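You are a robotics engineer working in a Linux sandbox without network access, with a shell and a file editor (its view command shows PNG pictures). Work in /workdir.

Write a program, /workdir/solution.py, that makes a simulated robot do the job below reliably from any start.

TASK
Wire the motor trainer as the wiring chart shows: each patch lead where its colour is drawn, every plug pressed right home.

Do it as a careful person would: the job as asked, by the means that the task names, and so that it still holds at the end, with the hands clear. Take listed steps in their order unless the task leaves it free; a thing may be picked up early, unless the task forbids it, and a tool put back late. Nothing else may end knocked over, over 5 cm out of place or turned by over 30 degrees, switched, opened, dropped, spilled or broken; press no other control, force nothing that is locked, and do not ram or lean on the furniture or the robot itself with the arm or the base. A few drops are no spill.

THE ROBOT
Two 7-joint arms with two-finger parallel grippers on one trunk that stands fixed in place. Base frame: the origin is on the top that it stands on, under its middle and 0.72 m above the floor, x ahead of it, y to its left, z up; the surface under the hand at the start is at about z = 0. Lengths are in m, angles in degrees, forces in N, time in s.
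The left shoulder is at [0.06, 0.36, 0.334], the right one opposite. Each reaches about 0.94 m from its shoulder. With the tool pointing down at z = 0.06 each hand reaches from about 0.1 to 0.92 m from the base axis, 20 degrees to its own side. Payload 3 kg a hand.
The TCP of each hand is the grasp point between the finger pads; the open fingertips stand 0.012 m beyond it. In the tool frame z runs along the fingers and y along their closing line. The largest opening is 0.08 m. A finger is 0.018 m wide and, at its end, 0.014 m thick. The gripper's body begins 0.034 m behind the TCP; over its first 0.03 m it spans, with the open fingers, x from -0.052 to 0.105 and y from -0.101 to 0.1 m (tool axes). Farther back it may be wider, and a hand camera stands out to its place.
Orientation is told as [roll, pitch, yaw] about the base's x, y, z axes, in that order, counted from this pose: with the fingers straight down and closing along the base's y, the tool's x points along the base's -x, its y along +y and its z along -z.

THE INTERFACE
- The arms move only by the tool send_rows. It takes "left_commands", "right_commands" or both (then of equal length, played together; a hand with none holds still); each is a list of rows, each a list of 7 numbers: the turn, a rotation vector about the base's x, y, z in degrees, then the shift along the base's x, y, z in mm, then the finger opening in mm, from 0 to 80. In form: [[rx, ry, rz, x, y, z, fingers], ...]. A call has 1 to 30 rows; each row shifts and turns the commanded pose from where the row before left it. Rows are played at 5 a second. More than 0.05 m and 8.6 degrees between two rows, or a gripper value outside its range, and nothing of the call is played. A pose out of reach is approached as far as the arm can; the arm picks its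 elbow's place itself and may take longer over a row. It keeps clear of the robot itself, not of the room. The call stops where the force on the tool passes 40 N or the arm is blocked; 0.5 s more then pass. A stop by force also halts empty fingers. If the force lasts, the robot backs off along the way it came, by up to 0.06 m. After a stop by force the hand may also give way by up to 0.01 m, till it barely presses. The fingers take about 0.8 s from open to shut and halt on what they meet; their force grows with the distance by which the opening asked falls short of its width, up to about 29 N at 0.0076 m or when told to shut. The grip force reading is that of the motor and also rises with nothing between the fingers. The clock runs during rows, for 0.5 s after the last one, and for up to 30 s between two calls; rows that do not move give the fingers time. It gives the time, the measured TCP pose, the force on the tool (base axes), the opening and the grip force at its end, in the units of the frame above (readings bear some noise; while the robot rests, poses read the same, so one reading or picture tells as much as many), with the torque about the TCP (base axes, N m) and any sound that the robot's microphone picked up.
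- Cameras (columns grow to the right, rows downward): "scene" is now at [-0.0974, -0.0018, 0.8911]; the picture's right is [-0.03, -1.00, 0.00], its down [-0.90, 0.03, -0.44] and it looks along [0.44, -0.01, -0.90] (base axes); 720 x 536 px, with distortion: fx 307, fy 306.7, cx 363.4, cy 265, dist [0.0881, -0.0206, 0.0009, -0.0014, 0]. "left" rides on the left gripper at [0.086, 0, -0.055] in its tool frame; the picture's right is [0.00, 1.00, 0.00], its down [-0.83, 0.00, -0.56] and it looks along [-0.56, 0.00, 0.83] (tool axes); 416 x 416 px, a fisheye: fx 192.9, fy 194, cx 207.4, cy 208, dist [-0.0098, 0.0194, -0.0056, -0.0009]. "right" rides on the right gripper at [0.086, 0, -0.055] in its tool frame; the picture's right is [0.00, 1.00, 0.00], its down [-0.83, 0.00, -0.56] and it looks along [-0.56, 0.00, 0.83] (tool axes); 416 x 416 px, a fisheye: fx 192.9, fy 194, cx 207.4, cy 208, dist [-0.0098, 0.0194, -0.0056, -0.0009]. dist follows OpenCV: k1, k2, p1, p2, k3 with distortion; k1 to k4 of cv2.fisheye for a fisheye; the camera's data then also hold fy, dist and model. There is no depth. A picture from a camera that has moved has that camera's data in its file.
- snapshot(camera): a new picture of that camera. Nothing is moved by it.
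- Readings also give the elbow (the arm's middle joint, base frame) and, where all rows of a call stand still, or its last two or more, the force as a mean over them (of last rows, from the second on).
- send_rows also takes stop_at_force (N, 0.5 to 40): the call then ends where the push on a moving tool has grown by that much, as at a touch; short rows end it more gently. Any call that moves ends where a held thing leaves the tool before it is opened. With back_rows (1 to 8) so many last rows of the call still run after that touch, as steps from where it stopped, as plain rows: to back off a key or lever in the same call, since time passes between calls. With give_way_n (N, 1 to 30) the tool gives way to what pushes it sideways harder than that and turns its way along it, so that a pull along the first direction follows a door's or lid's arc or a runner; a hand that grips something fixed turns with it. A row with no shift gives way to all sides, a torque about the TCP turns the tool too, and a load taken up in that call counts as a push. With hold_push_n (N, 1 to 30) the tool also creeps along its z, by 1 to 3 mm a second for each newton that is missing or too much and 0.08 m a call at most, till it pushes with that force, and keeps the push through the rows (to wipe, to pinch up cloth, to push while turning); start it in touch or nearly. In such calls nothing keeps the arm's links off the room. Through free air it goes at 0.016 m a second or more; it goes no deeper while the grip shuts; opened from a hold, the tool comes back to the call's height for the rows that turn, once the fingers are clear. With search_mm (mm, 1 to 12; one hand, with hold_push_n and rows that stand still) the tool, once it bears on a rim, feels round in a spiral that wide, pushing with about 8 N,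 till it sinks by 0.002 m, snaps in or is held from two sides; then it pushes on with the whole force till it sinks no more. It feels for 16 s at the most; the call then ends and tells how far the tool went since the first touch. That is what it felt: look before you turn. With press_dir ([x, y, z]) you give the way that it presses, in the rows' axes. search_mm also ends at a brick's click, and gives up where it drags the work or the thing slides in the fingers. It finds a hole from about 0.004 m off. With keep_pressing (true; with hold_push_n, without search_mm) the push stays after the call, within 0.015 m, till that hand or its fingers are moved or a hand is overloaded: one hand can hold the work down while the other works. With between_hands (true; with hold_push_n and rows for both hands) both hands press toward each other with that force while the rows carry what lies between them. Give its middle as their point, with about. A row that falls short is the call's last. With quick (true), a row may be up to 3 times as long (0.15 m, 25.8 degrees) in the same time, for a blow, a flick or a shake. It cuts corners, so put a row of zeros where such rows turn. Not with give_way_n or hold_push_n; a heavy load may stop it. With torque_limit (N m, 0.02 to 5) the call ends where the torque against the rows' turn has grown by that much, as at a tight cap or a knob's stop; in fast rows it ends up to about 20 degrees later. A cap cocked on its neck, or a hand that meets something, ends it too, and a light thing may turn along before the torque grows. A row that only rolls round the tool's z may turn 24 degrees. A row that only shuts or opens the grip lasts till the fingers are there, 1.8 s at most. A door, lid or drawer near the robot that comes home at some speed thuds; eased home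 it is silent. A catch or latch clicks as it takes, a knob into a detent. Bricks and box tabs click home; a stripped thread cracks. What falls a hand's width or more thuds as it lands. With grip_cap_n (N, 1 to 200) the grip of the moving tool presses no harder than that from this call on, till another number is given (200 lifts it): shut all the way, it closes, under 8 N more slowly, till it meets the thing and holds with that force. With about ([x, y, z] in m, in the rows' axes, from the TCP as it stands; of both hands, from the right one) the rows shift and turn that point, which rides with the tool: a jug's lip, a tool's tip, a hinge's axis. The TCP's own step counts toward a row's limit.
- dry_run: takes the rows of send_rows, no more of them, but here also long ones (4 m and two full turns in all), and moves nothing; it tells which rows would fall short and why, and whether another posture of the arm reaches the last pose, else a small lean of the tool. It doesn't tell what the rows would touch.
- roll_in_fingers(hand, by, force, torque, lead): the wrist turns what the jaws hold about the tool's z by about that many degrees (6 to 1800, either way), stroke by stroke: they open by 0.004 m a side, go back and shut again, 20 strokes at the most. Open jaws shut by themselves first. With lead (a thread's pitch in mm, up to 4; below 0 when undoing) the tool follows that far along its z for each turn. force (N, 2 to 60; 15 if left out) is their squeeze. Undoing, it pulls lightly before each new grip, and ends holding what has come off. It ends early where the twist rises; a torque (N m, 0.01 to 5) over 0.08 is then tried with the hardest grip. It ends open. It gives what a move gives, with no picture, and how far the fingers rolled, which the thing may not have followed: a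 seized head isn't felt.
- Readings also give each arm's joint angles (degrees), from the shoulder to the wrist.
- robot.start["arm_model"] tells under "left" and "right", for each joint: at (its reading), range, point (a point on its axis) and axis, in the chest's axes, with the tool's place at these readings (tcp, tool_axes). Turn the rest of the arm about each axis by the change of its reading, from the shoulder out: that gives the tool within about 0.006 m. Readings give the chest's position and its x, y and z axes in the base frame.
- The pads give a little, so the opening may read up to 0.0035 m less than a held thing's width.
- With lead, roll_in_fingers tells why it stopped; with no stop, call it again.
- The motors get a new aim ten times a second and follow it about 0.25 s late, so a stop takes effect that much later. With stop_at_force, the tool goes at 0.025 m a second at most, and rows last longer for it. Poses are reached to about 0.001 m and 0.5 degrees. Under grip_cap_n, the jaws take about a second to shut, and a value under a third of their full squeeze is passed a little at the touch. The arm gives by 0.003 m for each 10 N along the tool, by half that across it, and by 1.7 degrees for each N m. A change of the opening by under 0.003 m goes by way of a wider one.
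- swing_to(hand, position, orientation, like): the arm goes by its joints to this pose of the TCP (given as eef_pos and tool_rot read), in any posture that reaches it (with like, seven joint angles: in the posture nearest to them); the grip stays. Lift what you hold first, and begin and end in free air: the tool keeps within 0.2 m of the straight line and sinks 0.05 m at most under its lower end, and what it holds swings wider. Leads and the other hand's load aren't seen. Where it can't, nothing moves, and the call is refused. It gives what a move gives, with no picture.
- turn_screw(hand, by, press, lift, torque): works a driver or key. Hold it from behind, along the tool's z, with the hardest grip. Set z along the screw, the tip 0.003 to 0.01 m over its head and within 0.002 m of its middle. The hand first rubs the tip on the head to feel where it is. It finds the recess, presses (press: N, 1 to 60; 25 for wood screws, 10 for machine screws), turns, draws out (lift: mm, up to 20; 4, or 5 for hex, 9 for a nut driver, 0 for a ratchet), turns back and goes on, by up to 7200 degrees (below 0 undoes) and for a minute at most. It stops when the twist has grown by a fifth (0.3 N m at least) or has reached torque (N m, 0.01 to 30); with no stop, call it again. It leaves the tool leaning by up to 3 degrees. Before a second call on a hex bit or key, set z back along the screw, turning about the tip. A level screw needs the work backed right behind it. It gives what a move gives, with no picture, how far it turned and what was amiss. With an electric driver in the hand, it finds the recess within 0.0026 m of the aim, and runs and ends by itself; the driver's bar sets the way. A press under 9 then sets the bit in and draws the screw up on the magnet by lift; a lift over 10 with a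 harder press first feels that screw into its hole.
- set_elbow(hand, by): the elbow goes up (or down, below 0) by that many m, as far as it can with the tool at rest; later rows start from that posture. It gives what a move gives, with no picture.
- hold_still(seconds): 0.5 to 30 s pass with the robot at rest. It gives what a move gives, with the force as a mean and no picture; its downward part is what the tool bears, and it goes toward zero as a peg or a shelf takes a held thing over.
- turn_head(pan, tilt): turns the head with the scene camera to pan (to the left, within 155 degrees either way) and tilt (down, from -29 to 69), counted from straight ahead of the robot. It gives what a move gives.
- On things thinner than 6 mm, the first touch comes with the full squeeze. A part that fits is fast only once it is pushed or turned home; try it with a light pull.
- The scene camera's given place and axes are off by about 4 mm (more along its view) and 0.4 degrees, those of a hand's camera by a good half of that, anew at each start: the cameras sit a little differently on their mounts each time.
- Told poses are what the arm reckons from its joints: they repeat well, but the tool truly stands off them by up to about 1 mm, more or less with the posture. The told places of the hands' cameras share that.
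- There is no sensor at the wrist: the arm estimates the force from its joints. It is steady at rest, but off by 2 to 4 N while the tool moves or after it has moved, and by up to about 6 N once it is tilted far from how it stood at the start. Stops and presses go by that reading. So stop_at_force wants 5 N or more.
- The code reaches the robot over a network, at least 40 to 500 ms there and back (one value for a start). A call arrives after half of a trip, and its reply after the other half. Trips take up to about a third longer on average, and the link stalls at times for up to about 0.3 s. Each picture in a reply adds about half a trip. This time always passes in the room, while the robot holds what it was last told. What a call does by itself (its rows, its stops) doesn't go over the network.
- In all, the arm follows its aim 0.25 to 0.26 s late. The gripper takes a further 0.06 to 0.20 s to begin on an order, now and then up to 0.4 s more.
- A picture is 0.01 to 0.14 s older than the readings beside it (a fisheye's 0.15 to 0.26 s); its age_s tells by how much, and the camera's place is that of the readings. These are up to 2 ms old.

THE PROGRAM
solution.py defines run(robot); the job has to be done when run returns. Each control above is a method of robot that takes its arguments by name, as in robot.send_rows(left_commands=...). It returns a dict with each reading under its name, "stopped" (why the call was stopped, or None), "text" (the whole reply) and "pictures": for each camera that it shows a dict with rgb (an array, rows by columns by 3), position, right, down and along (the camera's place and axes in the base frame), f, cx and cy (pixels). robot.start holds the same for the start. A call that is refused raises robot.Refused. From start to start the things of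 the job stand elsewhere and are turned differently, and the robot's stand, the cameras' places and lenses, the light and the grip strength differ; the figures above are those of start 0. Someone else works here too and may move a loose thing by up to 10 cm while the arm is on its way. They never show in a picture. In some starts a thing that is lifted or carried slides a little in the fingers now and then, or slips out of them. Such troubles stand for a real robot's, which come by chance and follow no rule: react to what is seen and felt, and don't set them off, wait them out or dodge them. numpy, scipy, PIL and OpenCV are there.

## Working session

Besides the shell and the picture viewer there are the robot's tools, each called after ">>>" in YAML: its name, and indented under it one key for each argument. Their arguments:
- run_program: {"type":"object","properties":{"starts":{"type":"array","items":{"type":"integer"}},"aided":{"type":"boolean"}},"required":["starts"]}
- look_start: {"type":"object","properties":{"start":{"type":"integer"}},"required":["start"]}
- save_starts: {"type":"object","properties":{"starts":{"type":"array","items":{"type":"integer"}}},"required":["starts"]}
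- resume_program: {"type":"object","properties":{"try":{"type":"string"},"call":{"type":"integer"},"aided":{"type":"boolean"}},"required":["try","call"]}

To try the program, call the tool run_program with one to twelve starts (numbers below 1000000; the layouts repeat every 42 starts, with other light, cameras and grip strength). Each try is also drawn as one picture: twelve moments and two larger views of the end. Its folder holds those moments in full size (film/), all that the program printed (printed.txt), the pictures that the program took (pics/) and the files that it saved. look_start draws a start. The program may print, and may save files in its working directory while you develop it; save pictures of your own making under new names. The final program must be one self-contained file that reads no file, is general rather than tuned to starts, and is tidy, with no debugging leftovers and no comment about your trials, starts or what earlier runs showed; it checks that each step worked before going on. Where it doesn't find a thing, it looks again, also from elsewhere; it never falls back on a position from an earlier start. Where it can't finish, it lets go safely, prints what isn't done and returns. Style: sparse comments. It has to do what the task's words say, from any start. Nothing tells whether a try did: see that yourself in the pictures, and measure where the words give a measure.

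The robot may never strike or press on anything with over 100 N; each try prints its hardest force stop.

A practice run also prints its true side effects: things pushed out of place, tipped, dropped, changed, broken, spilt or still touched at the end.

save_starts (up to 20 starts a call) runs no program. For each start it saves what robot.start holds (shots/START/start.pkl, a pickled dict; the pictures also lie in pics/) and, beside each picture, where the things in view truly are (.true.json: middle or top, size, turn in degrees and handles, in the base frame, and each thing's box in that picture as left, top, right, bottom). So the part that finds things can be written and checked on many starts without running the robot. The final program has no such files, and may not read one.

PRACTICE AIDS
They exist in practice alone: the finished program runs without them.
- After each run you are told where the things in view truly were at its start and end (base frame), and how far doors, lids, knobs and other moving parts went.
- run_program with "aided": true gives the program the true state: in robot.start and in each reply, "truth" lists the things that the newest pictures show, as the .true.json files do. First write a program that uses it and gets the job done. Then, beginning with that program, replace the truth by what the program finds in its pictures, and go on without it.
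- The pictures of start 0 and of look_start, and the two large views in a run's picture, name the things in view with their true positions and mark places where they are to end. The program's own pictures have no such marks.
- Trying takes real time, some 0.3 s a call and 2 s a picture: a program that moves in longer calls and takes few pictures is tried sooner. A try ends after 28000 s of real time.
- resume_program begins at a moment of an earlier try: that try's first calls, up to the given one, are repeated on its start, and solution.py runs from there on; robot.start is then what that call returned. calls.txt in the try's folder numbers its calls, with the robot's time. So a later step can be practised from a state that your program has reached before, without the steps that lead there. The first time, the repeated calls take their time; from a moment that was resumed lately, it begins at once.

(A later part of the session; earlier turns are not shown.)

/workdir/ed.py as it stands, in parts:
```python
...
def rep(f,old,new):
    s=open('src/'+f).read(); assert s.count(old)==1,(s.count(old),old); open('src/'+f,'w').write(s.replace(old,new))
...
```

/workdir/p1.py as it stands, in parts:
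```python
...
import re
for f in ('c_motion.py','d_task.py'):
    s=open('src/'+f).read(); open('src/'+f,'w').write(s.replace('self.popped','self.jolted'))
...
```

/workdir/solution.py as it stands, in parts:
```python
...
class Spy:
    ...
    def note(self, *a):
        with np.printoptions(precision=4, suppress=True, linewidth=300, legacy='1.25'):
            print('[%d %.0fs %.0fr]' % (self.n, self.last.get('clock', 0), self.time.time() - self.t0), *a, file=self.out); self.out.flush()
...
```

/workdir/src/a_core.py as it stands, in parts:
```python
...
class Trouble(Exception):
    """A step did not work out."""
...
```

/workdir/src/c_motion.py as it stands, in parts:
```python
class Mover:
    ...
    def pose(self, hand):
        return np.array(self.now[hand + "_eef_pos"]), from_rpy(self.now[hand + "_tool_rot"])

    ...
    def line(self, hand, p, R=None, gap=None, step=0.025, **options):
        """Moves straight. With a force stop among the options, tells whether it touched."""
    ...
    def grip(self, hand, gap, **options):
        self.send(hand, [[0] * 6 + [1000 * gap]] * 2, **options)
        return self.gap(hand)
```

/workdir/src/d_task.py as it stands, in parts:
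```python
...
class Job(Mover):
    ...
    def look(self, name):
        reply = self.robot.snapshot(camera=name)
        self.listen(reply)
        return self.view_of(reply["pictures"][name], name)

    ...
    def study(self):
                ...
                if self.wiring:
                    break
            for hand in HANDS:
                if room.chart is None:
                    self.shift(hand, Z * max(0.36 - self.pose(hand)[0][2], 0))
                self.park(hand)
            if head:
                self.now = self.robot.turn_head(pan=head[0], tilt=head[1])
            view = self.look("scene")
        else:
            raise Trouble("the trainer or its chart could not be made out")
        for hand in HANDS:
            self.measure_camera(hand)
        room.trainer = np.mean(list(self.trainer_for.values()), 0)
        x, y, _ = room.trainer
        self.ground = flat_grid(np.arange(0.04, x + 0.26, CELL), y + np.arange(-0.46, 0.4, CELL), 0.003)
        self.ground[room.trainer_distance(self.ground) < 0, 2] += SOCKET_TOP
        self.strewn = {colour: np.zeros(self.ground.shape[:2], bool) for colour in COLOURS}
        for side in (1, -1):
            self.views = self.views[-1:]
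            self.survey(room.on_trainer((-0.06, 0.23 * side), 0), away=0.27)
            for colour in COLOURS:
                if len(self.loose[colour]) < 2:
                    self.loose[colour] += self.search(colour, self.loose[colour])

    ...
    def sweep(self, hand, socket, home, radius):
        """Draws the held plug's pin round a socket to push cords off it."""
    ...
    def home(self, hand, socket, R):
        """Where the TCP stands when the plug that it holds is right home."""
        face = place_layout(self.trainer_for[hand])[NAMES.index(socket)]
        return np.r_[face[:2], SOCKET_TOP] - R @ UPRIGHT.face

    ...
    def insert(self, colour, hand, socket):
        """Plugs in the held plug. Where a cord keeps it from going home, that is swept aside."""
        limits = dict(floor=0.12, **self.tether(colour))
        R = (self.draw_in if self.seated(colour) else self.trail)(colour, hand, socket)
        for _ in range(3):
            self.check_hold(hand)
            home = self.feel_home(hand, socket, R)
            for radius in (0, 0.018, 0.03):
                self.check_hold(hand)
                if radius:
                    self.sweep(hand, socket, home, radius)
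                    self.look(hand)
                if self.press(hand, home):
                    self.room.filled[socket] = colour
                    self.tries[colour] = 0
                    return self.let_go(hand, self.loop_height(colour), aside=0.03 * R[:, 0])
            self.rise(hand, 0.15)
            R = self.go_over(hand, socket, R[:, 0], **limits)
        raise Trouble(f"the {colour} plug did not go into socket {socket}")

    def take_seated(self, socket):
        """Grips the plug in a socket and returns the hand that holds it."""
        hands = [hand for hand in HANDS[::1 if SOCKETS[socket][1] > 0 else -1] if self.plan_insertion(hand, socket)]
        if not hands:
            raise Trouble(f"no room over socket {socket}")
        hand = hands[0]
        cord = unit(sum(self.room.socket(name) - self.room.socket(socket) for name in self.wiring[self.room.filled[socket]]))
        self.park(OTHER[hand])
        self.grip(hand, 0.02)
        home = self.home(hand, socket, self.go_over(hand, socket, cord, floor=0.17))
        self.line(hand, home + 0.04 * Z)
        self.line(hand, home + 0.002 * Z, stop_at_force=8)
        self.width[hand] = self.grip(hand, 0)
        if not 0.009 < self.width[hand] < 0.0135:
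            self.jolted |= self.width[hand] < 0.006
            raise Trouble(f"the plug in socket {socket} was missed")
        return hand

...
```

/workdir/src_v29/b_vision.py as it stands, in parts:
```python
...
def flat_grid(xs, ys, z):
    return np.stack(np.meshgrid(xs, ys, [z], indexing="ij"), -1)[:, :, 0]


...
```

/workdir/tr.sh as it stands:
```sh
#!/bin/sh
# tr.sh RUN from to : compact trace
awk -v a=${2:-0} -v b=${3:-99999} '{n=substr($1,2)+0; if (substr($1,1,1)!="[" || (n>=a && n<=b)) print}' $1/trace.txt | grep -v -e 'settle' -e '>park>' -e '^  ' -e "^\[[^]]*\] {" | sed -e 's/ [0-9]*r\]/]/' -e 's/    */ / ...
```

View /workdir/v/a.png

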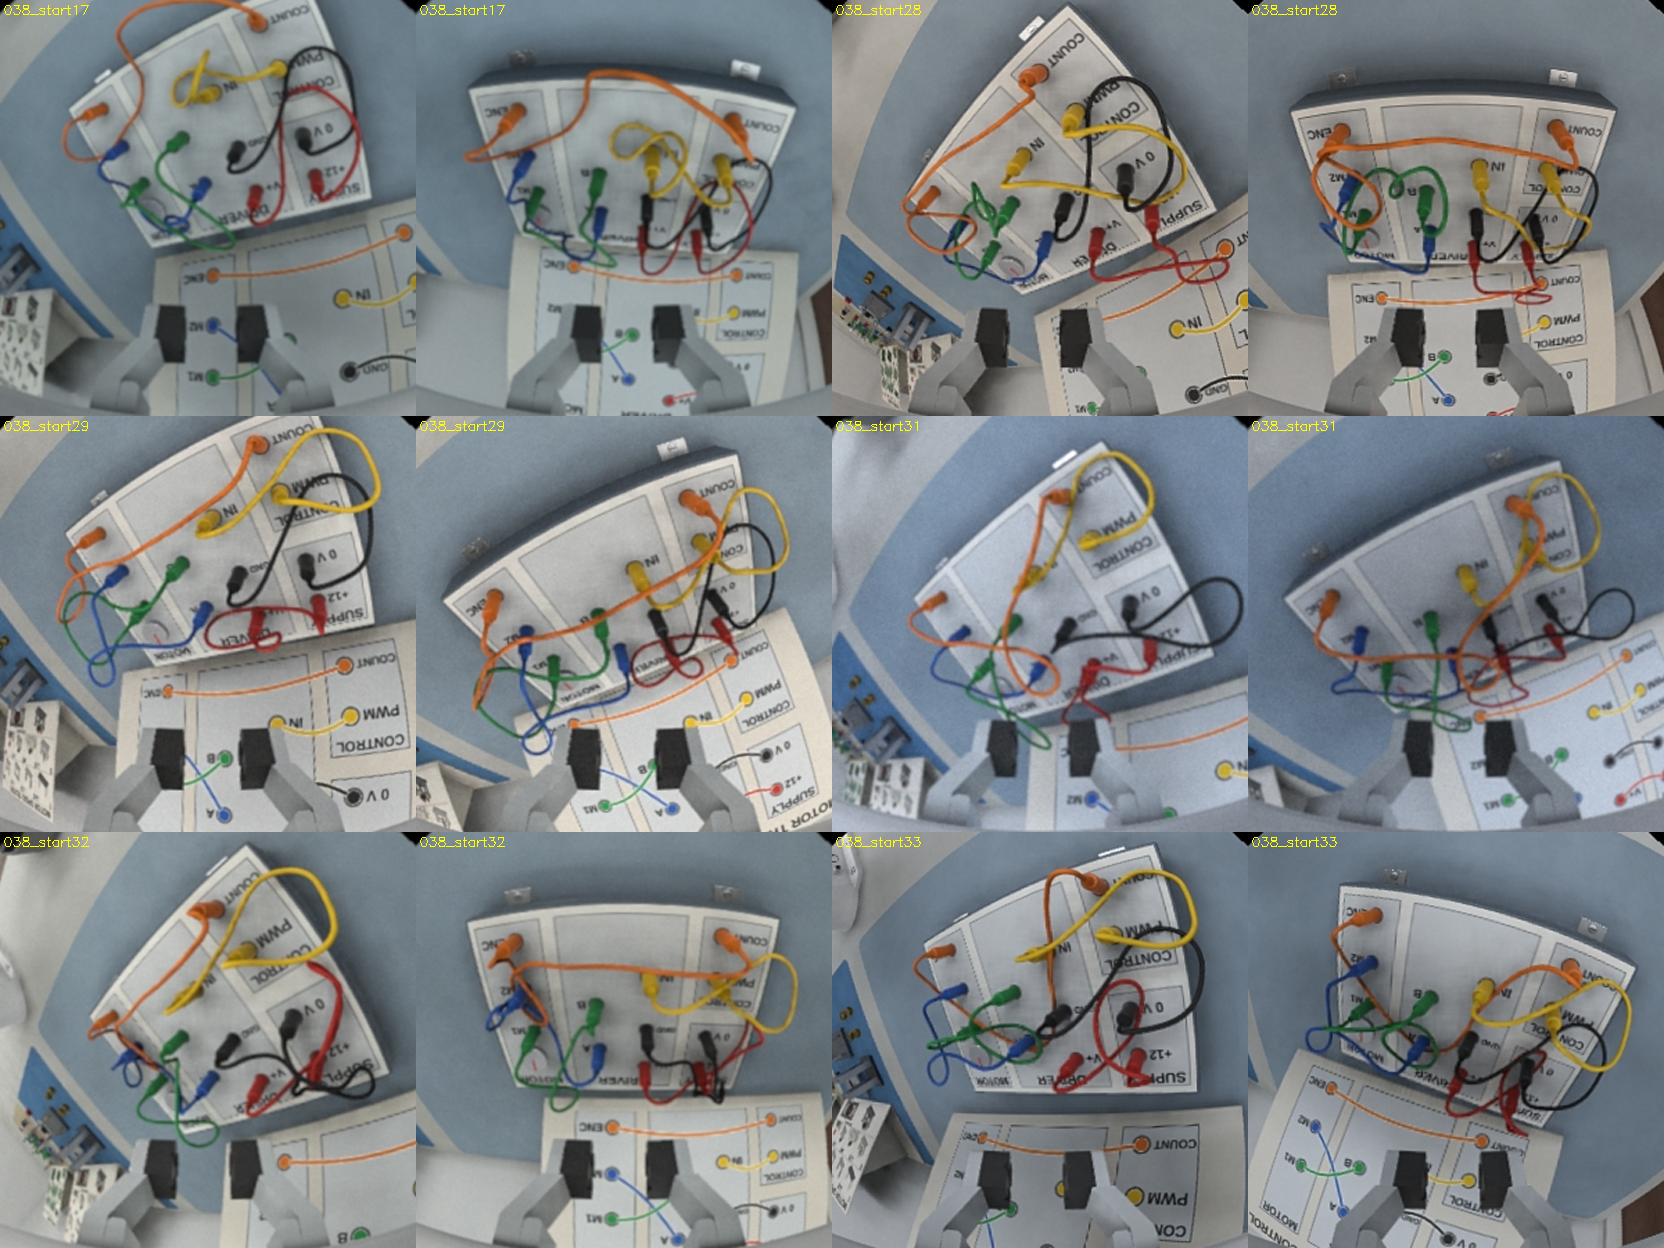

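```bash
cd /workdir && sh tr.sh runs/038_start32 270 700 150 | grep -E "=====|cost|felt|short|TROUBLE|pop|snap [0-9].*insert|ease.*force|go_over|pick>grip" | cut -c1-140; echo; sh tr.sh runs/038_start32 1150 1370 150 | grep -E "take_seated>grip|TROUBLE|pop|ease.*force|press_again>line" | cut -c1-150; grep -n "inspect" runs/038_start32/trace.txt | grep snap | cut -c1-60
```

```text
[277 544s] snap 41 left insert>feel_home
[283 554s] felt [0.0021 0.0021]
[285 557s] short [ 0.0004  0.001  -0.0001] True
[291 571s] snap 42 left insert>let_go
[297 579s] ===== black
[297 579s] cost 3.525897909218917 None
[305 592s] pick>grip l [0.4441, 0.2803, 0.0154] [0, 12, -130] F [0.6, 0.5, 2.0] gap 0.0101 
[321 620s] ===== black
[321 620s] cost 1.1292266465960956 GND
[329 634s] pick>grip l [0.4419, 0.2825, 0.0133] [0, 0, -132] F [0.8, -0.4, 0.6] gap 0.0024 
[351 676s] snap 51 right insert>feel_home
[357 685s] felt [0.0067 0.0065]
[357 685s] TROUBLE the plug has shifted in the fingers
[379 733s] ===== black
[379 733s] cost 0.9899800183840514 GND
[386 744s] pick>grip l [0.4316, 0.2153, 0.0158] [0, 0, -27] F [1.7, -3.0, 3.5] gap 0.0018 
[386 744s] TROUBLE the black plug was missed
[399 777s] ===== black
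[399 777s] cost 1.1554935370025485 GND
[401 783s] plug_anew>take_seated>go_over>swing l [0.3862, 0.0972, 0.136] [0, 0, -90] F [1.6, 0.9, 1.2] gap 0.0203 
[405 790s] plug_anew>pull>line l [0.3856, 0.0969, 0.0887] [0, 0, -90] F [0.2, 1.4, 2.0] gap 0.0111 heard: pop 
[411 808s] snap 58 left plug_anew>insert>feel_home
[417 818s] felt [0.0024 0.0023]
[419 820s] short [ 0.0009 -0.001 0.0157] False
[420 825s] short [0.0004 0.0014 0.0001] True
[426 838s] snap 59 left plug_anew>insert>let_go
[432 846s] ===== black
[432 846s] cost 1.0503524798758406 GND
[440 860s] pick>grip l [0.4083, 0.2156, 0.0173] [0, 10, -166] F [0.5, 1.9, 0.7] gap 0.0024 
[462 906s] snap 64 right insert>feel_home
[468 917s] felt [-0.0035 -0.0032]
[470 920s] short [-0.0002 -0.0003  0.016 ] False
[471 927s] short [-0.001  -0.0054  0.0082] False
[472 929s] short [-0.0009 -0.0052  0.007 ] False
[476 939s] snap 65 right insert
[478 942s] short [-0.0005 -0.0002  0.0162] False
[479 953s] short [-0.0008 -0.0053  0.0081] False
[480 954s] short [-0.0009 -0.005 0.007 ] False
[484 968s] snap 66 right insert
[486 971s] short [0. 0. 0.0161] False
[487 982s] short [-0.0011 -0.0051  0.0076] False
[488 984s] short [-0.001  -0.005 0.0071] False
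[491 991s] insert>go_over>swing r [0.3807, 0.0412, 0.1362] [0, 0, -120] F [-0.1, 0.3, 0.2] gap 0.0109 
[493 993s] snap 67 right insert>feel_home
[499 1004s] felt [-0.0035 -0.0033]
[501 1007s] short [0.0004 0. 0.0159] False
[502 1014s] short [0.003  0.0047 0.0088] False
[503 1015s] short [0.0029 0.0045 0.0073] False
[507 1025s] snap 68 right insert
[509 1028s] short [-0.0003  0.0003  0.016 ] False
[510 1038s] short [0.0027 0.0045 0.0081] False
[511 1039s] short [0.0025 0.0046 0.0071] False
[515 1053s] snap 69 right insert
[517 1056s] short [0.0001 0.0003 0.0159] False
[518 1066s] short [0.0028 0.0047 0.008 ] False
[519 1068s] short [0.0027 0.0045 0.0071] False
[522 1075s] insert>go_over>swing r [0.3808, 0.0418, 0.1359] [0, 0, 60] F [-0.8, -0.6, 0.7] gap 0.0108 
[524 1077s] snap 70 right insert>feel_home
[530 1088s] felt [-0.0036 -0.0034]
[532 1091s] short [ 0.0001 -0.0005  0.0161] False
[533 1101s] short [-0.0027 -0.0051  0.0085] False
[534 1102s] short [-0.0025 -0.0044  0.0068] False
[538 1112s] snap 71 right insert
[540 1115s] short [ 0.0001 -0.0002  0.016 ] False
[541 1125s] short [-0.0028 -0.0049  0.0088] False
[542 1126s] short [-0.0028 -0.0045  0.0071] False
[546 1140s] snap 72 right insert
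[548 1143s] short [-0.0005  0.0004  0.016 ] False
[549 1150s] short [-0.0028 -0.0046  0.0082] False
[550 1151s] short [-0.0026 -0.0042  0.0069] False
[553 1159s] insert>go_over>swing r [0.3813, 0.0413, 0.1359] [0, 0, -120] F [-1.7, -0.3, 0.6] gap 0.0109 
[553 1159s] TROUBLE the black plug did not go into socket GND
[563 1184s] recover>withdraw>rise>ease>line r [0.4106, 0.2553, 0.2611] [0, -30, 78] F [-0.4, -3.0, -3.0] gap 0.0197 the force on the tool ch
[565 1188s] recover>withdraw>rise>ease>line r [0.4109, 0.2547, 0.2625] [0, -30, 78] F [0.6, -3.5, -3.8] gap 0.0197 the force on the tool cha
[568 1195s] recover>withdraw>rise>ease>line r [0.411, 0.2483, 0.237] [27, -9, 6] F [-0.2, -6.8, -7.3] gap 0.0186 the force on the tool chang
[592 1242s] ===== black
[592 1242s] cost 1.2190476722443315 GND
[599 1253s] pick>grip l [0.4085, 0.213, 0.0159] [0, 0, 64] F [1.4, 1.1, 2.3] gap 0.0 
[599 1253s] TROUBLE the black plug was missed
[615 1289s] ===== black
[615 1289s] cost 2.475070446918345 None
[622 1302s] pick>grip l [0.3947, 0.242, 0.0179] [0, 14, -53] F [0.8, 0.4, 0.0] gap 0.0108 
[638 1331s] ===== black
[638 1331s] cost 3.6315696168174663 None
[640 1337s] plug_anew>take_seated>go_over>swing l [0.4571, 0.1491, 0.188] [3, 1, -33] F [0.1, 0.6, -0.9] gap 0.0197 
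[641 1339s] plug_anew>take_seated>go_over>swing l [0.3865, 0.0971, 0.1359] [0, 0, -90] F [2.4, 0.6, 0.8] gap 0.0197 
[645 1346s] plug_anew>pull>line l [0.3866, 0.0972, 0.0886] [0, 0, -90] F [0.0, -0.7, -0.1] gap 0.0112 heard: pop 
[651 1363s] snap 87 left plug_anew>insert>feel_home
[657 1374s] felt [0.0012 0.001 ]
[659 1377s] short [ 0.0008  0.0014 -0.0001] True
[665 1390s] snap 88 left plug_anew>insert>let_go
[698 1447s] ===== black
[698 1447s] cost inf None
[700 1454s] plug_anew>take_seated>go_over>swing l [0.3768, -0.0229, 0.195] [-3, -4, -55] F [0.5, -0.9, 1.9] gap 0.0202 

[1167 2371s] press_again>take_seated>grip l [0.2751, 0.1243, 0.312] [1, 1, -60] F [1.1, -0.9, 0.8] gap 0.0195 
[1171 2378s] press_again>take_seated>grip l [0.4242, 0.0967, 0.0823] [0, 0, -90] F [-2.0, -0.5, 2.3] gap 0.0 
[1171 2378s] TROUBLE the plug in socket +12 was missed
[1189 2415s] press_again>take_seated>grip l [0.3981, -0.0529, 0.1915] [26, 2, 9] F [-1.4, 0.1, 0.9] gap 0.0197 
[1194 2425s] press_again>take_seated>grip l [0.4259, 0.096, 0.075] [0, 0, -60] F [3.2, -3.7, 1.8] gap 0.007 
[1194 2425s] TROUBLE the plug in socket +12 was missed
[1201 2448s] press_again>take_seated>grip l [0.2077, 0.8945, 0.4125] [-3, 4, 61] F [1.0, 0.6, 0.8] gap 0.0195 
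[1206 2458s] press_again>take_seated>grip l [0.3856, 0.0966, 0.0588] [0, 0, -120] F [-1.5, -3.0, 4.0] gap 0.0106 
[1207 2460s] press_again>line l [0.3856, 0.0965, 0.0589] [0, 0, -120] F [0.6, -1.2, 1.5] gap 0.0106 the force on the tool changed by as much as was as
[1216 2482s] press_again>take_seated>grip r [0.2083, -0.8947, 0.4127] [2, 4, -61] F [-0.5, -0.6, 1.2] gap 0.0197 
[1222 2494s] press_again>take_seated>grip r [0.4028, -0.0016, 0.0578] [0, 0, -135] F [-0.8, -1.0, 1.8] gap 0.0106 
[1223 2495s] press_again>line r [0.403, -0.0015, 0.0579] [0, 0, -135] F [-0.8, -0.8, 2.1] gap 0.0106 the force on the tool changed by as much as was a
[1230 2511s] press_again>take_seated>grip r [0.4237, 0.0196, 0.2646] [0, 0, -135] F [-1.3, 0.1, 1.6] gap 0.0196 
[1234 2518s] press_again>take_seated>grip r [0.3546, -0.0019, 0.059] [0, 0, -105] F [-0.5, 0.6, 5.0] gap 0.0108 
[1235 2519s] press_again>line r [0.3547, -0.0025, 0.0596] [0, 0, -105] F [-0.4, -2.1, 4.7] gap 0.0111 the force on the tool changed by as much as was 
[1244 2542s] press_again>take_seated>grip l [0.208, 0.8947, 0.4124] [-2, 4, 61] F [0.7, 2.0, 0.9] gap 0.0196 
[1249 2554s] press_again>take_seated>grip l [0.2906, 0.097, 0.0583] [0, 0, -60] F [2.2, -1.5, 0.1] gap 0.0113 
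[1250 2555s] press_again>line l [0.2909, 0.0971, 0.0585] [0, 0, -60] F [1.8, -1.0, 0.3] gap 0.0112 the force on the tool changed by as much as was ask
[1260 2579s] press_again>take_seated>grip r [0.2079, -0.894, 0.4127] [3, 4, -61] F [-1.4, 0.5, 0.8] gap 0.0202 
[1265 2590s] press_again>take_seated>grip r [0.2932, -0.0644, 0.0591] [0, 0, 90] F [-0.4, -2.5, 7.1] gap 0.0113 
[1266 2591s] press_again>line r [0.2932, -0.0647, 0.0596] [0, 0, 90] F [-1.0, -2.2, 5.7] gap 0.0112 the force on the tool changed by as much as was as
[1276 2616s] press_again>take_seated>grip l [0.2078, 0.8952, 0.4128] [-2, 4, 61] F [1.2, 0.7, 0.4] gap 0.0202 
[1281 2627s] press_again>take_seated>grip l [0.3804, 0.041, 0.0577] [0, 0, 45] F [-1.4, 0.8, 1.7] gap 0.0111 
[1282 2628s] press_again>line l [0.3803, 0.0411, 0.0576] [0, 0, 45] F [-1.3, 0.5, 1.9] gap 0.0111 the force on the tool changed by as much as was aske
[1289 2644s] press_again>take_seated>grip l [0.3591, 0.0204, 0.2646] [0, 0, 45] F [-1.7, -1.7, 0.8] gap 0.0202 
[1293 2657s] press_again>take_seated>grip l [0.3292, 0.0409, 0.0579] [0, 0, 105] F [0.5, -1.7, 0.5] gap 0.0106 
[1294 2658s] press_again>line l [0.3292, 0.0409, 0.058] [0, 0, 105] F [-0.4, -1.1, 1.3] gap 0.0106 the force on the tool changed by as much as was ask
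[1303 2680s] press_again>take_seated>grip r [0.208, -0.8942, 0.4127] [2, 4, -61] F [-1.1, 0.3, 1.3] gap 0.0202 
[1309 2692s] press_again>take_seated>grip r [0.3808, -0.0635, 0.0583] [0, 0, 150] F [-1.4, 0.0, 2.1] gap 0.0112 
[1310 2694s] press_again>line r [0.3808, -0.0636, 0.0583] [0, 0, 150] F [-1.6, -0.6, 2.8] gap 0.0112 the force on the tool changed by as much as was a
[1317 2709s] press_again>take_seated>grip r [0.4068, -0.0789, 0.2654] [0, 0, 150] F [-1.5, -0.1, -0.9] gap 0.02 
[1321 2718s] press_again>take_seated>grip r [0.3374, -0.0641, 0.0587] [0, 0, 45] F [0.1, 1.1, 5.3] gap 0.0111 
[1322 2720s] press_again>line r [0.3372, -0.0642, 0.0589] [0, 0, 45] F [-1.7, -1.2, 4.1] gap 0.0108 the force on the tool changed by as much as was as
[1331 2741s] press_again>take_seated>grip l [0.2076, 0.8949, 0.413] [-2, 4, 61] F [0.9, -1.5, 1.4] gap 0.0197 
[1336 2752s] press_again>take_seated>grip l [0.3279, 0.0966, 0.0586] [0, 0, -90] F [-1.4, -1.4, 3.1] gap 0.0109 
[1337 2754s] press_again>line l [0.3279, 0.0965, 0.0586] [0, 0, -90] F [0.1, -1.2, 2.2] gap 0.0108 the force on the tool changed by as much as was ask
[1344 2769s] press_again>take_seated>grip l [0.328, 0.1274, 0.2643] [0, 0, -90] F [0.7, -1.0, 0.3] gap 0.0197 
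[1348 2779s] press_again>take_seated>grip l [0.4247, 0.0412, 0.0576] [0, 0, 120] F [0.2, -0.4, 0.5] gap 0.0113 
[1349 2780s] press_again>line l [0.4251, 0.0412, 0.0576] [0, 0, 120] F [1.0, -0.4, 1.7] gap 0.0112 the force on the tool changed by as much as was ask
675:[580 1225s 2296r] snap 74 left inspect
678:[583 1229s 2301r] snap 75 left inspect
681:[586 1233s 2305r] snap 76 left inspect
1371:[1182 2404s 3944r] snap 156 left inspect
1374:[1185 2409s 3949r] snap 157 left inspect
1377:[1188 2413s 3953r] snap 158 left inspect
1560:[1358 2800s 4414r] snap 170 left inspect
1563:[1361 2805s 4418r] snap 171 left inspect
1566:[1364 2810s 4421r] snap 172 left inspect
```

```bash
cd /workdir && python3 - <<'E'
from ed import *
f='d_task.py'
rep(f,"""        self.line(hand, home + 0.002 * Z, stop_at_force=8)
        self.width[hand] = self.grip(hand, 0)
        if not 0.009 < self.width[hand] < 0.0135:
            self.jolted |= self.width[hand] < 0.006
            raise Trouble(f"the plug in socket {socket} was missed")
""","""        self.line(hand, home + 0.002 * Z, stop_at_force=11)
        if self.pose(hand)[0][2] > home[2] + 0.009:
            raise Trouble(f"the fingers met something over socket {socket}")
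        self.width[hand] = self.grip(hand, 0)
        if self.width[hand] < 0.006:
            del self.room.filled[socket]
        if not 0.009 < self.width[hand] < 0.0135:
            raise Trouble(f"the plug in socket {socket} was missed")
""")
rep(f,"""                    self.sweep(hand, socket, home, radius)
                    self.look(hand)
""","""                    self.sweep(hand, socket, home, radius)
                    note(self.look(hand) and "")
""")
rep(f,"""        self.look("scene")
        if not self.wiring:""","""        note(self.look("scene") and "")
        if not self.wiring:""")
E
cat > final.sh <<'E'
#!/bin/sh
cd /workdir; cat src/a_core.py src/b_vision.py src/c_motion.py src/d_task.py | grep -v '^ *note(' > solution.py
python3 -m py_compile solution.py; cp solution.py final_copy.py; wc -l solution.py; grep -c "note(" solution.py
E
sh final.sh; python3 -m pyflakes solution.py 2>&1 | head; cat src/b_vision.py
```

```text
1885 solution.py
0
python3.13: No module named pyflakes


def ramp(x, low, high):
    return np.clip((x - low) / (high - low), 0, 1)


def climb(score, x, spread, rounds=12, n=120):
    """Maximises a score that takes many guesses at once."""
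    rng = np.random.default_rng(1)
    x, spread = np.array(x, float), np.array(spread, float)
    shape, best = np.diag(spread), x
    for _ in range(rounds):
        guesses = x + rng.normal(size=(n, len(x))) @ shape
        guesses[0], guesses[1] = x, best
        values = score(guesses)
        top = guesses[np.argsort(-values)[:n // 8]]
        best, value = top[0], values.max()
        steps = top - x
        cover = 0.3 * shape.T @ shape + 0.7 * steps.T @ steps / len(top) + np.diag(0.01 * spread + 1e-9) ** 2
        x, shape = top.mean(0), np.linalg.cholesky(cover).T
    return best, value


def box_depth(origin, rays, low, high):
    """How far rays go until they enter a box, and through which pair of faces."""
    rays = np.where(np.abs(rays) < 1e-6, 1e-6, rays)
    a, b = (np.asarray(low) - origin) / rays, (np.asarray(high) - origin) / rays
    enter, leave = np.minimum(a, b), np.maximum(a, b).min(-1)
    depth = enter.max(-1)
    return np.where((depth < leave) & (depth > 0), depth, np.inf), enter.argmax(-1)


class Camera:
    """What is learnt about one camera: how it sits on its mount and what it shows as white."""

    def __init__(self):
        self.mount = np.zeros(6)
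        self.white = np.ones(3)
        self.grid = None


class View:
    """A picture with its geometry. `robot` holds the spheres of the arms when it was taken."""

    def __init__(self, picture, camera, robot):
        self.picture, self.camera, self.robot = picture, camera, robot
        self.rgb = picture["rgb"].astype(np.float32)
        self.fisheye = picture.get("model") == "fisheye"
        self.f = np.array([picture["f"], picture.get("fy", picture["f"])])
        self.centre = np.array([picture["cx"], picture["cy"]])
        self.dist = np.array(picture.get("dist", [0] * 5), float)
        self.maps, self.depth, self.dark, self.printed = {}, None, None, None
        self.place(camera.mount)

    def place(self, mount):
        axes = np.array([self.picture[k] for k in ("right", "down", "along")])
        self.position = self.picture["position"] + mount[:3] @ axes
        self.axes = Rotation.from_rotvec(mount[3:]).as_matrix().T @ axes
        return self

    def bend(self, q):
        d = self.dist
        if self.fisheye:
            r = norm(q[..., :2]) + 1e-12
            t = np.arctan2(r, q[..., 2])
            s = t * t
            return q[..., :2] * (t * (1 + s * (d[0] + s * (d[1] + s * (d[2] + s * d[3])))) / r)[..., None]
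        a, b = np.moveaxis(q[..., :2] / np.maximum(q[..., 2:], 1e-3), -1, 0)
        s = a * a + b * b
        m = np.minimum(s, 3)
        k = 1 + m * (d[0] + m * (d[1] + m * d[4]))
        return np.stack([a * k + 2 * d[2] * a * b + d[3] * (s + 2 * a * a),
                         b * k + 2 * d[3] * a * b + d[2] * (s + 2 * b * b)], -1)

    def project(self, P):
        return self.bend((P - self.position) @ self.axes.T) * self.f + self.centre

    def local_rays(self, uv):
        want = (np.asarray(uv, float) - self.centre) / self.f
        guess = want
        for _ in range(6):
            r = norm(guess)[..., None] + 1e-12
            q = np.concatenate([guess * np.sin(r) / r, np.cos(r)] if self.fisheye else [guess, 1 + 0 * r], -1)
            guess = guess + want - self.bend(q)
        return unit(q)

    def rays(self, uv):
        return self.local_rays(uv) @ self.axes

    def read(self, image, P):
        uv = np.clip(self.project(P), -5, 2000).astype(np.float32)
        flat = uv.reshape(-1, 2)
        padded = np.resize(flat, (len(flat) // 256 + 1, 256, 2))
        values = cv2.remap(image, padded[..., 0], padded[..., 1], cv2.INTER_LINEAR)
        return values.reshape(-1, *image.shape[2:])[:len(flat)].reshape(*uv.shape[:-1], *image.shape[2:])

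    def blot(self, image, centres, radii, values):
        """Paints balls into an image."""
        ring = np.radians(np.arange(0, 360, 20))
        for centre, radius, value in zip(*np.broadcast_arrays(np.arange(len(centres)), radii, values)):
            way = centres[centre] - self.position
            away = norm(way)
            if away > 1.1 * radius and way @ self.axes[2] > away * (0.05 if self.fisheye else 0.3):
                a, b = frame(way, self.axes[0] + 0.3 * self.axes[1]).T[:2]
                rim = np.cos(ring)[:, None] * a + np.sin(ring)[:, None] * b
                rim = centres[centre] + rim * radius / np.sqrt(1 - (radius / away) ** 2)
                outline = np.clip(self.project(rim), -3000, 3000).round().astype(np.int32)
                cv2.fillConvexPoly(image, outline, float(value))

    def survey(self, room):
        """Works out for each pixel how far off the known things are, and where they are dark or printed."""
        height, width = self.rgb.shape[:2]
        if self.camera.grid is None:
            pixels = np.stack(np.meshgrid(np.arange(width), np.arange(height)), -1)
            self.camera.grid = self.local_rays(pixels).astype(np.float32)
        rays = self.camera.grid[::2, ::2] @ self.axes
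        board, dark = np.full(rays.shape[:2], np.inf), np.zeros(rays.shape[:2], bool)
        if room.chart is not None:
            foot, axes = room.chart_frame()
            half = CHART_WIDTH / 2
            board = box_depth((self.position - foot) @ axes, rays @ axes,
                              (0.008, -half, -0.02), (CHART_HEIGHT, half, -0.003))[0]
        depth = np.minimum(board, 9)
        if room.trainer is not None:
            origin, local = room.in_trainer_frame(self.position), rays @ turn(Z, room.trainer[2])
            low, high = TRAINER_HALF * [-1, -1, 0], TRAINER_HALF
            depth = np.minimum(depth, box_depth(origin, local, low, high)[0])
            reach, face = box_depth(origin, local, low - 0.0015, high + 0.0015)
            dark = np.isfinite(reach) & (face != 2)
        self.depth, self.dark, self.printed = (
            cv2.resize(a.astype(np.float32), (width, height), interpolation=cv2.INTER_NEAREST)
            for a in (depth, dark, board == depth))
        if room.trainer is not None:
            self.blot(self.dark, room.on_trainer(LAYOUT), 0.0075, 1)
        centres, radii = self.robot
        away = norm(centres - self.position)
        order = np.argsort(-away)
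        self.blot(self.depth, centres[order], radii[order], away[order])
        self.dark[self.depth < cv2.resize(depth, (width, height), interpolation=cv2.INTER_NEAREST) - 0.001] = 1
        if self.fisheye:
            self.depth[self.camera.grid[..., 2] < 0.49] = 0
        self.maps = {}
        return self

    def sees(self, P, slack=0.002):
        return self.read(self.depth, P) > norm(P - self.position) - slack

    def shade(self):
        if "shade" not in self.maps:
            rgb = self.rgb / self.camera.white.astype(np.float32)
            value = rgb.max(2)
            a, b = rgb[..., 0] - (rgb[..., 1] + rgb[..., 2]) / 2, 0.866 * (rgb[..., 1] - rgb[..., 2])
            bright = np.percentile(value[self.depth > 0][::7], 85)
            self.maps["shade"] = np.degrees(np.arctan2(b, a)), np.hypot(a, b) / (value + 8), value / bright
        return self.maps["shade"]

    def likeness(self, colour):
        """From -1 to 1: how much each pixel has that colour. 0 where the picture cannot tell."""
        if colour not in self.maps:
            hue, saturation, value = self.shade()
            if colour == "black":
                ground = cv2.morphologyEx(value, cv2.MORPH_CLOSE, np.ones((29, 29), np.uint8)) + 0.01
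                like = ramp(value / np.minimum(ground, 0.75), 0.8, 0.42) * ramp(saturation, 0.4, 0.26)
                sheen = 2 * int(0.6 / max(self.position[2], 0.13)) + 1
                like = cv2.morphologyEx(like, cv2.MORPH_CLOSE, cv2.getStructuringElement(cv2.MORPH_ELLIPSE, (sheen, sheen)))
                like = np.minimum(like, 1 - 0.5 * self.dark)
            else:
                centre, full = HUES[colour]
                off = (hue - centre + 180) % 360 - 180
                below, above = {"red": (25, 11), "orange": (11, 12), "yellow": (13, 25)}.get(colour, (25, 25))
                like = ramp(off, -below - 3, 3 - below) * ramp(off, above + 3, above - 3)
                like *= ramp(saturation, 0.22 if colour == "blue" else 0.1, 0.9 * full) * ramp(value, 0.12, 0.22)
            self.maps[colour] = (2 * like - 1).astype(np.float32)
        return self.maps[colour]


def pieces_by(view, colour, other):
    """Into how many pieces a lead is cut where it meets another in a close picture."""
    parts = {}
    for name in (colour, other):
        like = np.where((view.depth > 0.07) & (view.printed == 0), view.likeness(name), -1)
        labels = cv2.connectedComponents((like > 0.1).astype(np.uint8))[1]
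        core = cv2.erode((like > 0.5).astype(np.uint8), np.ones((2, 2), np.uint8))
        parts[name] = labels * (np.bincount(labels.ravel(), core.ravel()) > 12)[labels]
    near = cv2.dilate((parts[other] > 0).astype(np.uint8), np.ones((7, 7), np.uint8)) > 0
    count = np.count_nonzero(np.unique(parts[colour][near]))
    return min(count, 1.5) if colour == "black" else count  # shadows pass for black


def flat_grid(xs, ys, z):
    return np.stack(np.meshgrid(xs, ys, [z], indexing="ij"), -1)[:, :, 0]


def place_layout(pose):
    return np.c_[LAYOUT, np.zeros(len(LAYOUT))] @ turn(Z, pose[2]).T + [pose[0], pose[1], RING_TOP]


def find_trainer(view):
    """The pose (x, y, yaw) at which the twelve sockets fall on dark spots, or None."""
    step, pad = 0.002, 70
    xs, ys = np.arange(0.1, 0.68, step), np.arange(-0.35, 0.38, step)
    grey = np.log(view.read(view.rgb, flat_grid(xs, ys, RING_TOP)).max(2) + 10)
    spots = cv2.morphologyEx(grey, cv2.MORPH_BLACKHAT, np.ones((13, 13), np.uint8))
    spots = cv2.GaussianBlur(spots, (0, 0), 2.0) - cv2.GaussianBlur(spots, (0, 0), 5.0)
    spots = np.pad(np.sqrt(np.clip(spots, 0, 0.25)), pad)
    best, pose = 2.6, None
    for yaw in np.arange(-36, 36.1, 1.5):
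        offsets = np.round(place_layout((0, 0, yaw))[:, :2] / step).astype(int) + pad
        total = sum(spots[i:i + len(xs), j:j + len(ys)] for i, j in offsets)
        i, j = np.unravel_index(total.argmax(), total.shape)
        if total[i, j] > best:
            best, pose = total[i, j], np.array([xs[i], ys[j], yaw])
    return pose


def find_socket(view, near):
    """The middle of the dark ring next to `near`, or None if it is not seen whole."""
    steps = np.arange(-30, 31) * 0.0004
    patch = flat_grid(steps, steps, 0)
    radius, grey = norm(patch), view.rgb.max(2)
    for turns in range(5):
        values = view.read(grey, near + patch)
        light = np.percentile(values, 80) + 1
        weight = np.maximum(ramp(values, 0.8 * light, 0.5 * light), (radius < 0.004) * (turns > 1))
        weight = weight * (radius < (0.011 if turns < 2 else 0.0083)) + 1e-9
        near = near + (patch * weight[..., None]).sum((0, 1)) / weight.sum()
    whole = 6.3 < np.sqrt(weight.sum() * 0.16 / np.pi) < 7.6 and view.sees(near + patch[::10, ::10] * 0.6, 0.02).all()
    return near if whole else None


def calibrate(views, trainer):
    """Finds the mount of the views' camera and the trainer's pose. Returns the pose, or None."""
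    camera = views[0].camera
    x = np.r_[camera.mount, trainer]
    for _ in range(2):
        seen = []
        for view in views:
            view.place(x[:6])
            found = [(i, find_socket(view, P)) for i, P in enumerate(place_layout(x[6:]))]
            seen += [(view, [i for i, P in found if P is not None],
                      view.project(np.reshape([P for _, P in found if P is not None], (-1, 3))))]
        if sum(len(which) >= 5 for _, which, _ in seen) < min(3, len(views)):
            return None

        def errors(x):
            sockets = place_layout(x[6:])
            pixels = [(view.place(x[:6]).project(sockets[which]) - uv).ravel() for view, which, uv in seen]
            return np.concatenate(pixels + [0.3 * x[:3] / 0.004, 0.3 * x[3:6] / 0.008])

        fit = least_squares(errors, x, loss="soft_l1", f_scale=0.3, x_scale=[0.001] * 8 + [0.3])
        x = fit.x
    if np.median(np.abs(fit.fun)) > 0.6:
        return None
    camera.mount = x[:6]
    for view in views:
        view.place(camera.mount)
    return x[6:]


def learn_white(view, room):
    face = room.on_trainer(flat_grid(np.linspace(-0.07, 0.05, 20), np.linspace(-0.1, 0.1, 20), 0)[..., :2])
    white = np.median(view.read(view.rgb, face).reshape(-1, 3), 0) + 1
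    view.camera.white = white / white.mean()


def chart_dots(poses):
    """The twelve dots for each chart pose (x, y, yaw)."""
    up = CHART_MIDDLE + CHART_SCALE * LAYOUT[:, 0]
    lean, yaw = np.radians(CHART_LEAN), np.radians(poses[:, 2:])
    back, left = up * np.sin(lean), CHART_SCALE * LAYOUT[:, 1]
    return np.stack([poses[:, :1] + back * np.cos(yaw) - left * np.sin(yaw),
                     poses[:, 1:2] + back * np.sin(yaw) + left * np.cos(yaw), up * np.cos(lean) + 0 * yaw], -1)


def find_chart(view):
    """The pose at which the chart's dots fall on spots of ink, or None."""
    size = 0.0085 * view.f[0] / norm(view.position - [0.55, 0, 0.14])
    ink = -np.log((view.rgb / view.camera.white).min(2) + 20).astype(np.float32)
    spots = cv2.GaussianBlur(ink, (0, 0), 0.7 * size) - cv2.GaussianBlur(ink, (0, 0), 1.6 * size)
    spots = np.sqrt(np.clip(spots, 0, 0.25))

    def score(poses):
        return view.read(spots, chart_dots(poses)).mean(1)

    poses = np.stack(np.meshgrid(np.arange(0.38, 0.64, 0.007), np.arange(-0.2, 0.3, 0.007),
                                 np.arange(-36, 37, 4.0)), -1).reshape(-1, 3)
    starts = poses[np.argsort(-score(poses))[:3]]
    pose, value = max((climb(score, start, (0.004, 0.004, 2)) for start in starts), key=lambda fit: fit[1])
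    return pose if value > 0.28 else None


def read_chart(view, pose):
    """The two sockets of each colour, or None if the dots are not plain to see."""
    dots = chart_dots(pose[None])[0]
    around = np.array([(0, 0, 0), (0, 1, 0), (0, -1, 0), (0.5, 0, 0.87), (-0.5, 0, -0.87)]) * 0.002
    likeness = np.array([view.read(view.likeness(c), dots[:, None] + around).mean(1) for c in COLOURS])
    slots, chosen = linear_sum_assignment(-np.repeat(likeness, 2, 0))
    if (likeness[slots // 2, chosen] <= likeness.max(0)[chosen] - 1e-6).any() or likeness.max(0).min() < -0.4:
        return None
    return {colour: [NAMES[j] for j in chosen[2 * i:2 * i + 2]] for i, colour in enumerate(COLOURS)}


def plug_outline():
    """Points on a plug's outline: along, across, rim bulge, outward (across, along), weight."""
    rows = [(a, s * RADIUS, 0, s, 0, 0.46 / 12) for a in np.linspace(-0.002, 0.002 - BODY, 6) for s in (-1, 1)]
    for angle in np.radians([30, 55, 125, 150]):
        rows += [(0, RADIUS * np.cos(angle), RADIUS * np.sin(angle), 0.5 * np.cos(angle), 1, 0.34 / 4)]
    rows += [(-BODY - a, s * 0.003, 0, s, 0, 0.2 / 4) for a in (0.0045, 0.007) for s in (-1, 1)]
    return np.array(rows).T


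OUTLINE = plug_outline()


def plug_evidence(clues, F, U, blur=0.0):
    """How well plugs with faces F and pins along U fit the clues (pairs of a view and a likeness).

    Gives the sum of the evidence and the most that it could be for what is in sight.
    """
    along, across, bulge, out_across, out_along, weight = (a[:, None] for a in OUTLINE)
    spine = F[:, None] + along * U[:, None]
    total, most = 0, 0
    for view, like in clues:
        sight = spine - view.position
        pixel = norm(sight)[..., None] / view.f[0]
        sight = unit(sight)
        side = unit(np.cross(U[:, None], sight))
        ahead = np.cross(sight, side)
        end_on = np.abs((sight * U[:, None]).sum(2, keepdims=True))
        edge = spine + across * side + bulge * end_on * ahead
        step = np.maximum(blur, np.clip(1.3 * pixel, 0.0009, 0.003)) * (out_across * side + out_along * ahead)
        core = spine + 0.4 * across * side - 0.002 * out_along * ahead
        inner, outer, core = view.read(like, np.stack([edge - step, edge + step, core]))
        seen = view.sees(edge) * weight[:, 0] * np.minimum(0.0014 / pixel[..., 0], 1)
        total = total + (seen * (0.4 * (inner - outer) + 0.3 * core - 0.1 - 0.5 * end_on[..., 0] ** 8)).sum(1)
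        most = most + seen.sum(1)
    return total, most


def cord_evidence(clues, F, U):
    """From -1 to 1: whether a cord leaves the rear end rather than the pin."""
    total, most = 0, 1e-6
    for view, like in clues:
        side = unit(np.cross(U, F - view.position))[:, None]
        for along, sign in ((-0.040, 1), (-0.046, 1), (0.012, -1), (0.021, -1)):
            P = (F + along * U)[:, None] + side * np.linspace(-1, 1, 5)[:, None] * (0.003 if sign > 0 else 0.002)
            seen = view.sees(P[:, 2])
            total, most = total + sign * seen * view.read(like, P).max(1), most + seen
    return total / most


def tilted(u, angles):
    """Directions turned from u sideways and upward by small angles (radians)."""
    up, side = frame(u, Z if abs(u[2]) < 0.9 else X).T[:2]
    return unit(u + angles[:, :1] * side + angles[:, 1:] * up)


class Plug:
    def __init__(self, face, pin, score=0.0):
        self.face, self.pin, self.score = face, pin, score

    def at(self, along):
        return self.face + np.multiply.outer(along, self.pin)

    @property
    def middle(self):
        return self.at(-BODY / 2)


def resting(room, F, U):
    """Favours plugs that lie on the table or the trainer, and forbids plugs inside them."""
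    ends = F[:, None] + np.array([PIN, 0, -BODY])[:, None] * U[:, None]
    over = np.minimum(ends[..., 2], room.trainer_distance(ends))
    over = over - np.array([0.002, RADIUS, RADIUS]) * np.sqrt(1.0001 - U[:, 2:] ** 2)
    lowest = over.min(1)
    return np.minimum(lowest, 0) * 60 - 0.1 * ramp(lowest, 0, 0.008) - 0.1 * ramp(np.abs(U[:, 2]), 0, 0.5)


def fit_plug(clues, plug, room):
    def unpack(x):
        U = tilted(plug.pin, x[:, 3:])
        return plug.middle + x[:, :3] + U * BODY / 2, U

    def score(x, blur):
        return plug_evidence(clues, *unpack(x), blur)[0] + resting(room, *unpack(x))

    x, _ = climb(lambda x: score(x, 0.002), np.zeros(5), [0.002] * 3 + [0.15] * 2, 5, 80)
    x, _ = climb(lambda x: score(x, 0), x, [0.001] * 3 + [0.08] * 2, 7, 80)
    F, U = unpack(x[None])
    total, most = plug_evidence(clues, F, U)
    score = total / np.maximum(most + 0.1, 0.8) + resting(room, F, U) + 0.15 * (cord_evidence(clues, F, U) - 0.7)
    return Plug(F[0], U[0], float(score[0]))


def thick_spots(clues, room, within, heights):
    """Points at these heights where the colour is as thick as a plug's body."""
    seeds = []
    for view, like in clues:
        row, column = np.nonzero((like > 0.3) & (view.depth > 0.07))
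        rays = view.camera.grid[row, column] @ view.axes
        rays = rays[rays[:, 2] < -0.15]
        P = view.position + rays[:, None] * ((heights - view.position[2]) / rays[:, 2:])[..., None]
        seeds.append(P[view.sees(P)])
    P = np.concatenate(seeds)
    P = P[np.unique(np.round(P / 0.003), axis=0, return_index=True)[1]]
    P = P[within(P) & (room.distance(P) > 0.002)]
    ring = np.exp(2j * np.pi * np.arange(8) / 8)
    star = np.r_[0, 0.003 * ring[::2], 0.012 * ring][:, None]
    total, most = np.zeros(len(P)), 0.3 if len(heights) < 3 else 1.0
    for view, like in clues:
        side = unit(np.cross(P - view.position, view.axes[1]))
        up = unit(np.cross(P - view.position, side))
        values = view.read(like, P[:, None] + star.real * side[:, None] + star.imag * up[:, None])
        seen = view.sees(P)
        total, most = total + seen * (values[:, :5].mean(1) - np.maximum(values[:, 5:].mean(1) + 0.3, 0)), most + seen
    thick, picked = total / most, []
    while len(picked) < 40 and len(P) and thick.max() > 0.1:
        picked.append(P[thick.argmax()])
        thick[norm(P - picked[-1]) < 0.007] = -9
    return picked


def find_plugs(views, colour, room, within, count=2, known=()):
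    """Loose plugs of a colour other than the known ones. `within` tells for points whether to look there."""
    clues = [(view, np.minimum(view.likeness(colour), 1 - view.printed)) for view in views]

    def explain(plug):
        for view, like in clues:
            blank = np.zeros_like(like)
            view.blot(blank, plug.at(np.linspace(-0.003, -BODY, 8)), 0.0065, 1)
            like[blank > 0] = np.minimum(like[blank > 0], 0)

    for plug in known:
        explain(plug)
    level = [turn(Z, yaw) @ X for yaw in range(0, 360, 12)]
    steep = [turn(Z, yaw) @ turn(Y, dip) @ X for dip, step in ((0, 20), (30, 24), (-30, 24), (60, 45))
             for yaw in range(0, 360, step)] + [-Z]
    searches = [(np.array([RADIUS, SOCKET_TOP + RADIUS]), level, 0.55)]
    if len(views) > 1:
        searches.append((np.arange(0.008, 0.12, 0.004), steep, 0.45))
    plugs = []
    for heights, ways, enough in searches:
        spots = thick_spots(clues, room, within, heights) if len(plugs) < count else []
        if not spots:
            continue
        U = np.tile(ways, (len(spots) * 3, 1))
        F = np.repeat(spots * 3, len(ways), 0) + U * np.repeat([0.009, 0.014, 0.019], len(U) // 3)[:, None]
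        total, most = plug_evidence(clues, F, U, 0.0025)
        value = total / (most + 0.3) + np.maximum(resting(room, F, U), -0.25) + 0.1 * cord_evidence(clues, F, U)
        middles, fits = F - U * BODY / 2, []
        while len(fits) < 2 * count + 2 and value.max() > 0.15:
            i = value.argmax()
            fits.append(fit_plug(clues, Plug(F[i], U[i]), room))
            for middle, pin in ((middles[i], U[i]), (fits[-1].middle, fits[-1].pin)):
                value[(norm(middles - middle) < 0.012) & (U @ pin > -0.3)] = -9
        for plug in sorted(fits, key=lambda p: -p.score):
            total, most = plug_evidence(clues, plug.face[None], plug.pin[None])
            if len(plugs) < count and min(plug.score, total[0] / (most[0] + 1e-6) + 0.1) > enough:
                plugs.append(plug)
                explain(plug)
    return plugs


def find_cord(views, colour, room, rng):
    """Straight pieces of cord that lie on the table or the trainer, as stand-ins for plugs."""
    P = flat_grid(np.arange(0.1, 0.62, 0.002), np.arange(-0.42, 0.48, 0.002), 0.002).reshape(-1, 3)
    P[room.trainer_distance(P) < 0, 2] += SOCKET_TOP
    seen = np.array([view.sees(P) for view in views])
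    likeness = np.array([view.read(np.minimum(view.likeness(colour), -view.printed + 1), P) for view in views])
    P = P[(seen.sum(0) > 1) & (np.where(seen, likeness, 1).min(0) > 0.05)]
    pieces = []
    for point in rng.permutation(P)[:200]:
        near = P[norm(P - point) < 0.013]
        middle = near.mean(0)
        if len(near) > 10 and len(pieces) < 24 and all(norm(middle - piece.at(0.012)) > 0.012 for piece in pieces):
            sizes, axes = np.linalg.eigh(np.cov(near.T))
            if sizes[1] < 0.002 ** 2 and sizes[2] > 0.006 ** 2:
                pieces += [Plug(middle + 0.0025 * Z - 0.012 * way, way) for way in (axes[:, 2], -axes[:, 2])]
    return pieces
```

```bash
cd /workdir && python3 - <<'E'
from ed import *
rep('b_vision.py',"""    P = flat_grid(np.arange(0.1, 0.62, 0.002), np.arange(-0.42, 0.48, 0.002), 0.002).reshape(-1, 3)
""","""    x, y, _ = room.trainer
    P = flat_grid(np.arange(0.1, x + 0.26, 0.002), y + np.arange(-0.44, 0.4, 0.002), 0.002).reshape(-1, 3)
""")
E
cp -r src src_v30; ./build.sh
```

```text
(no output)
```

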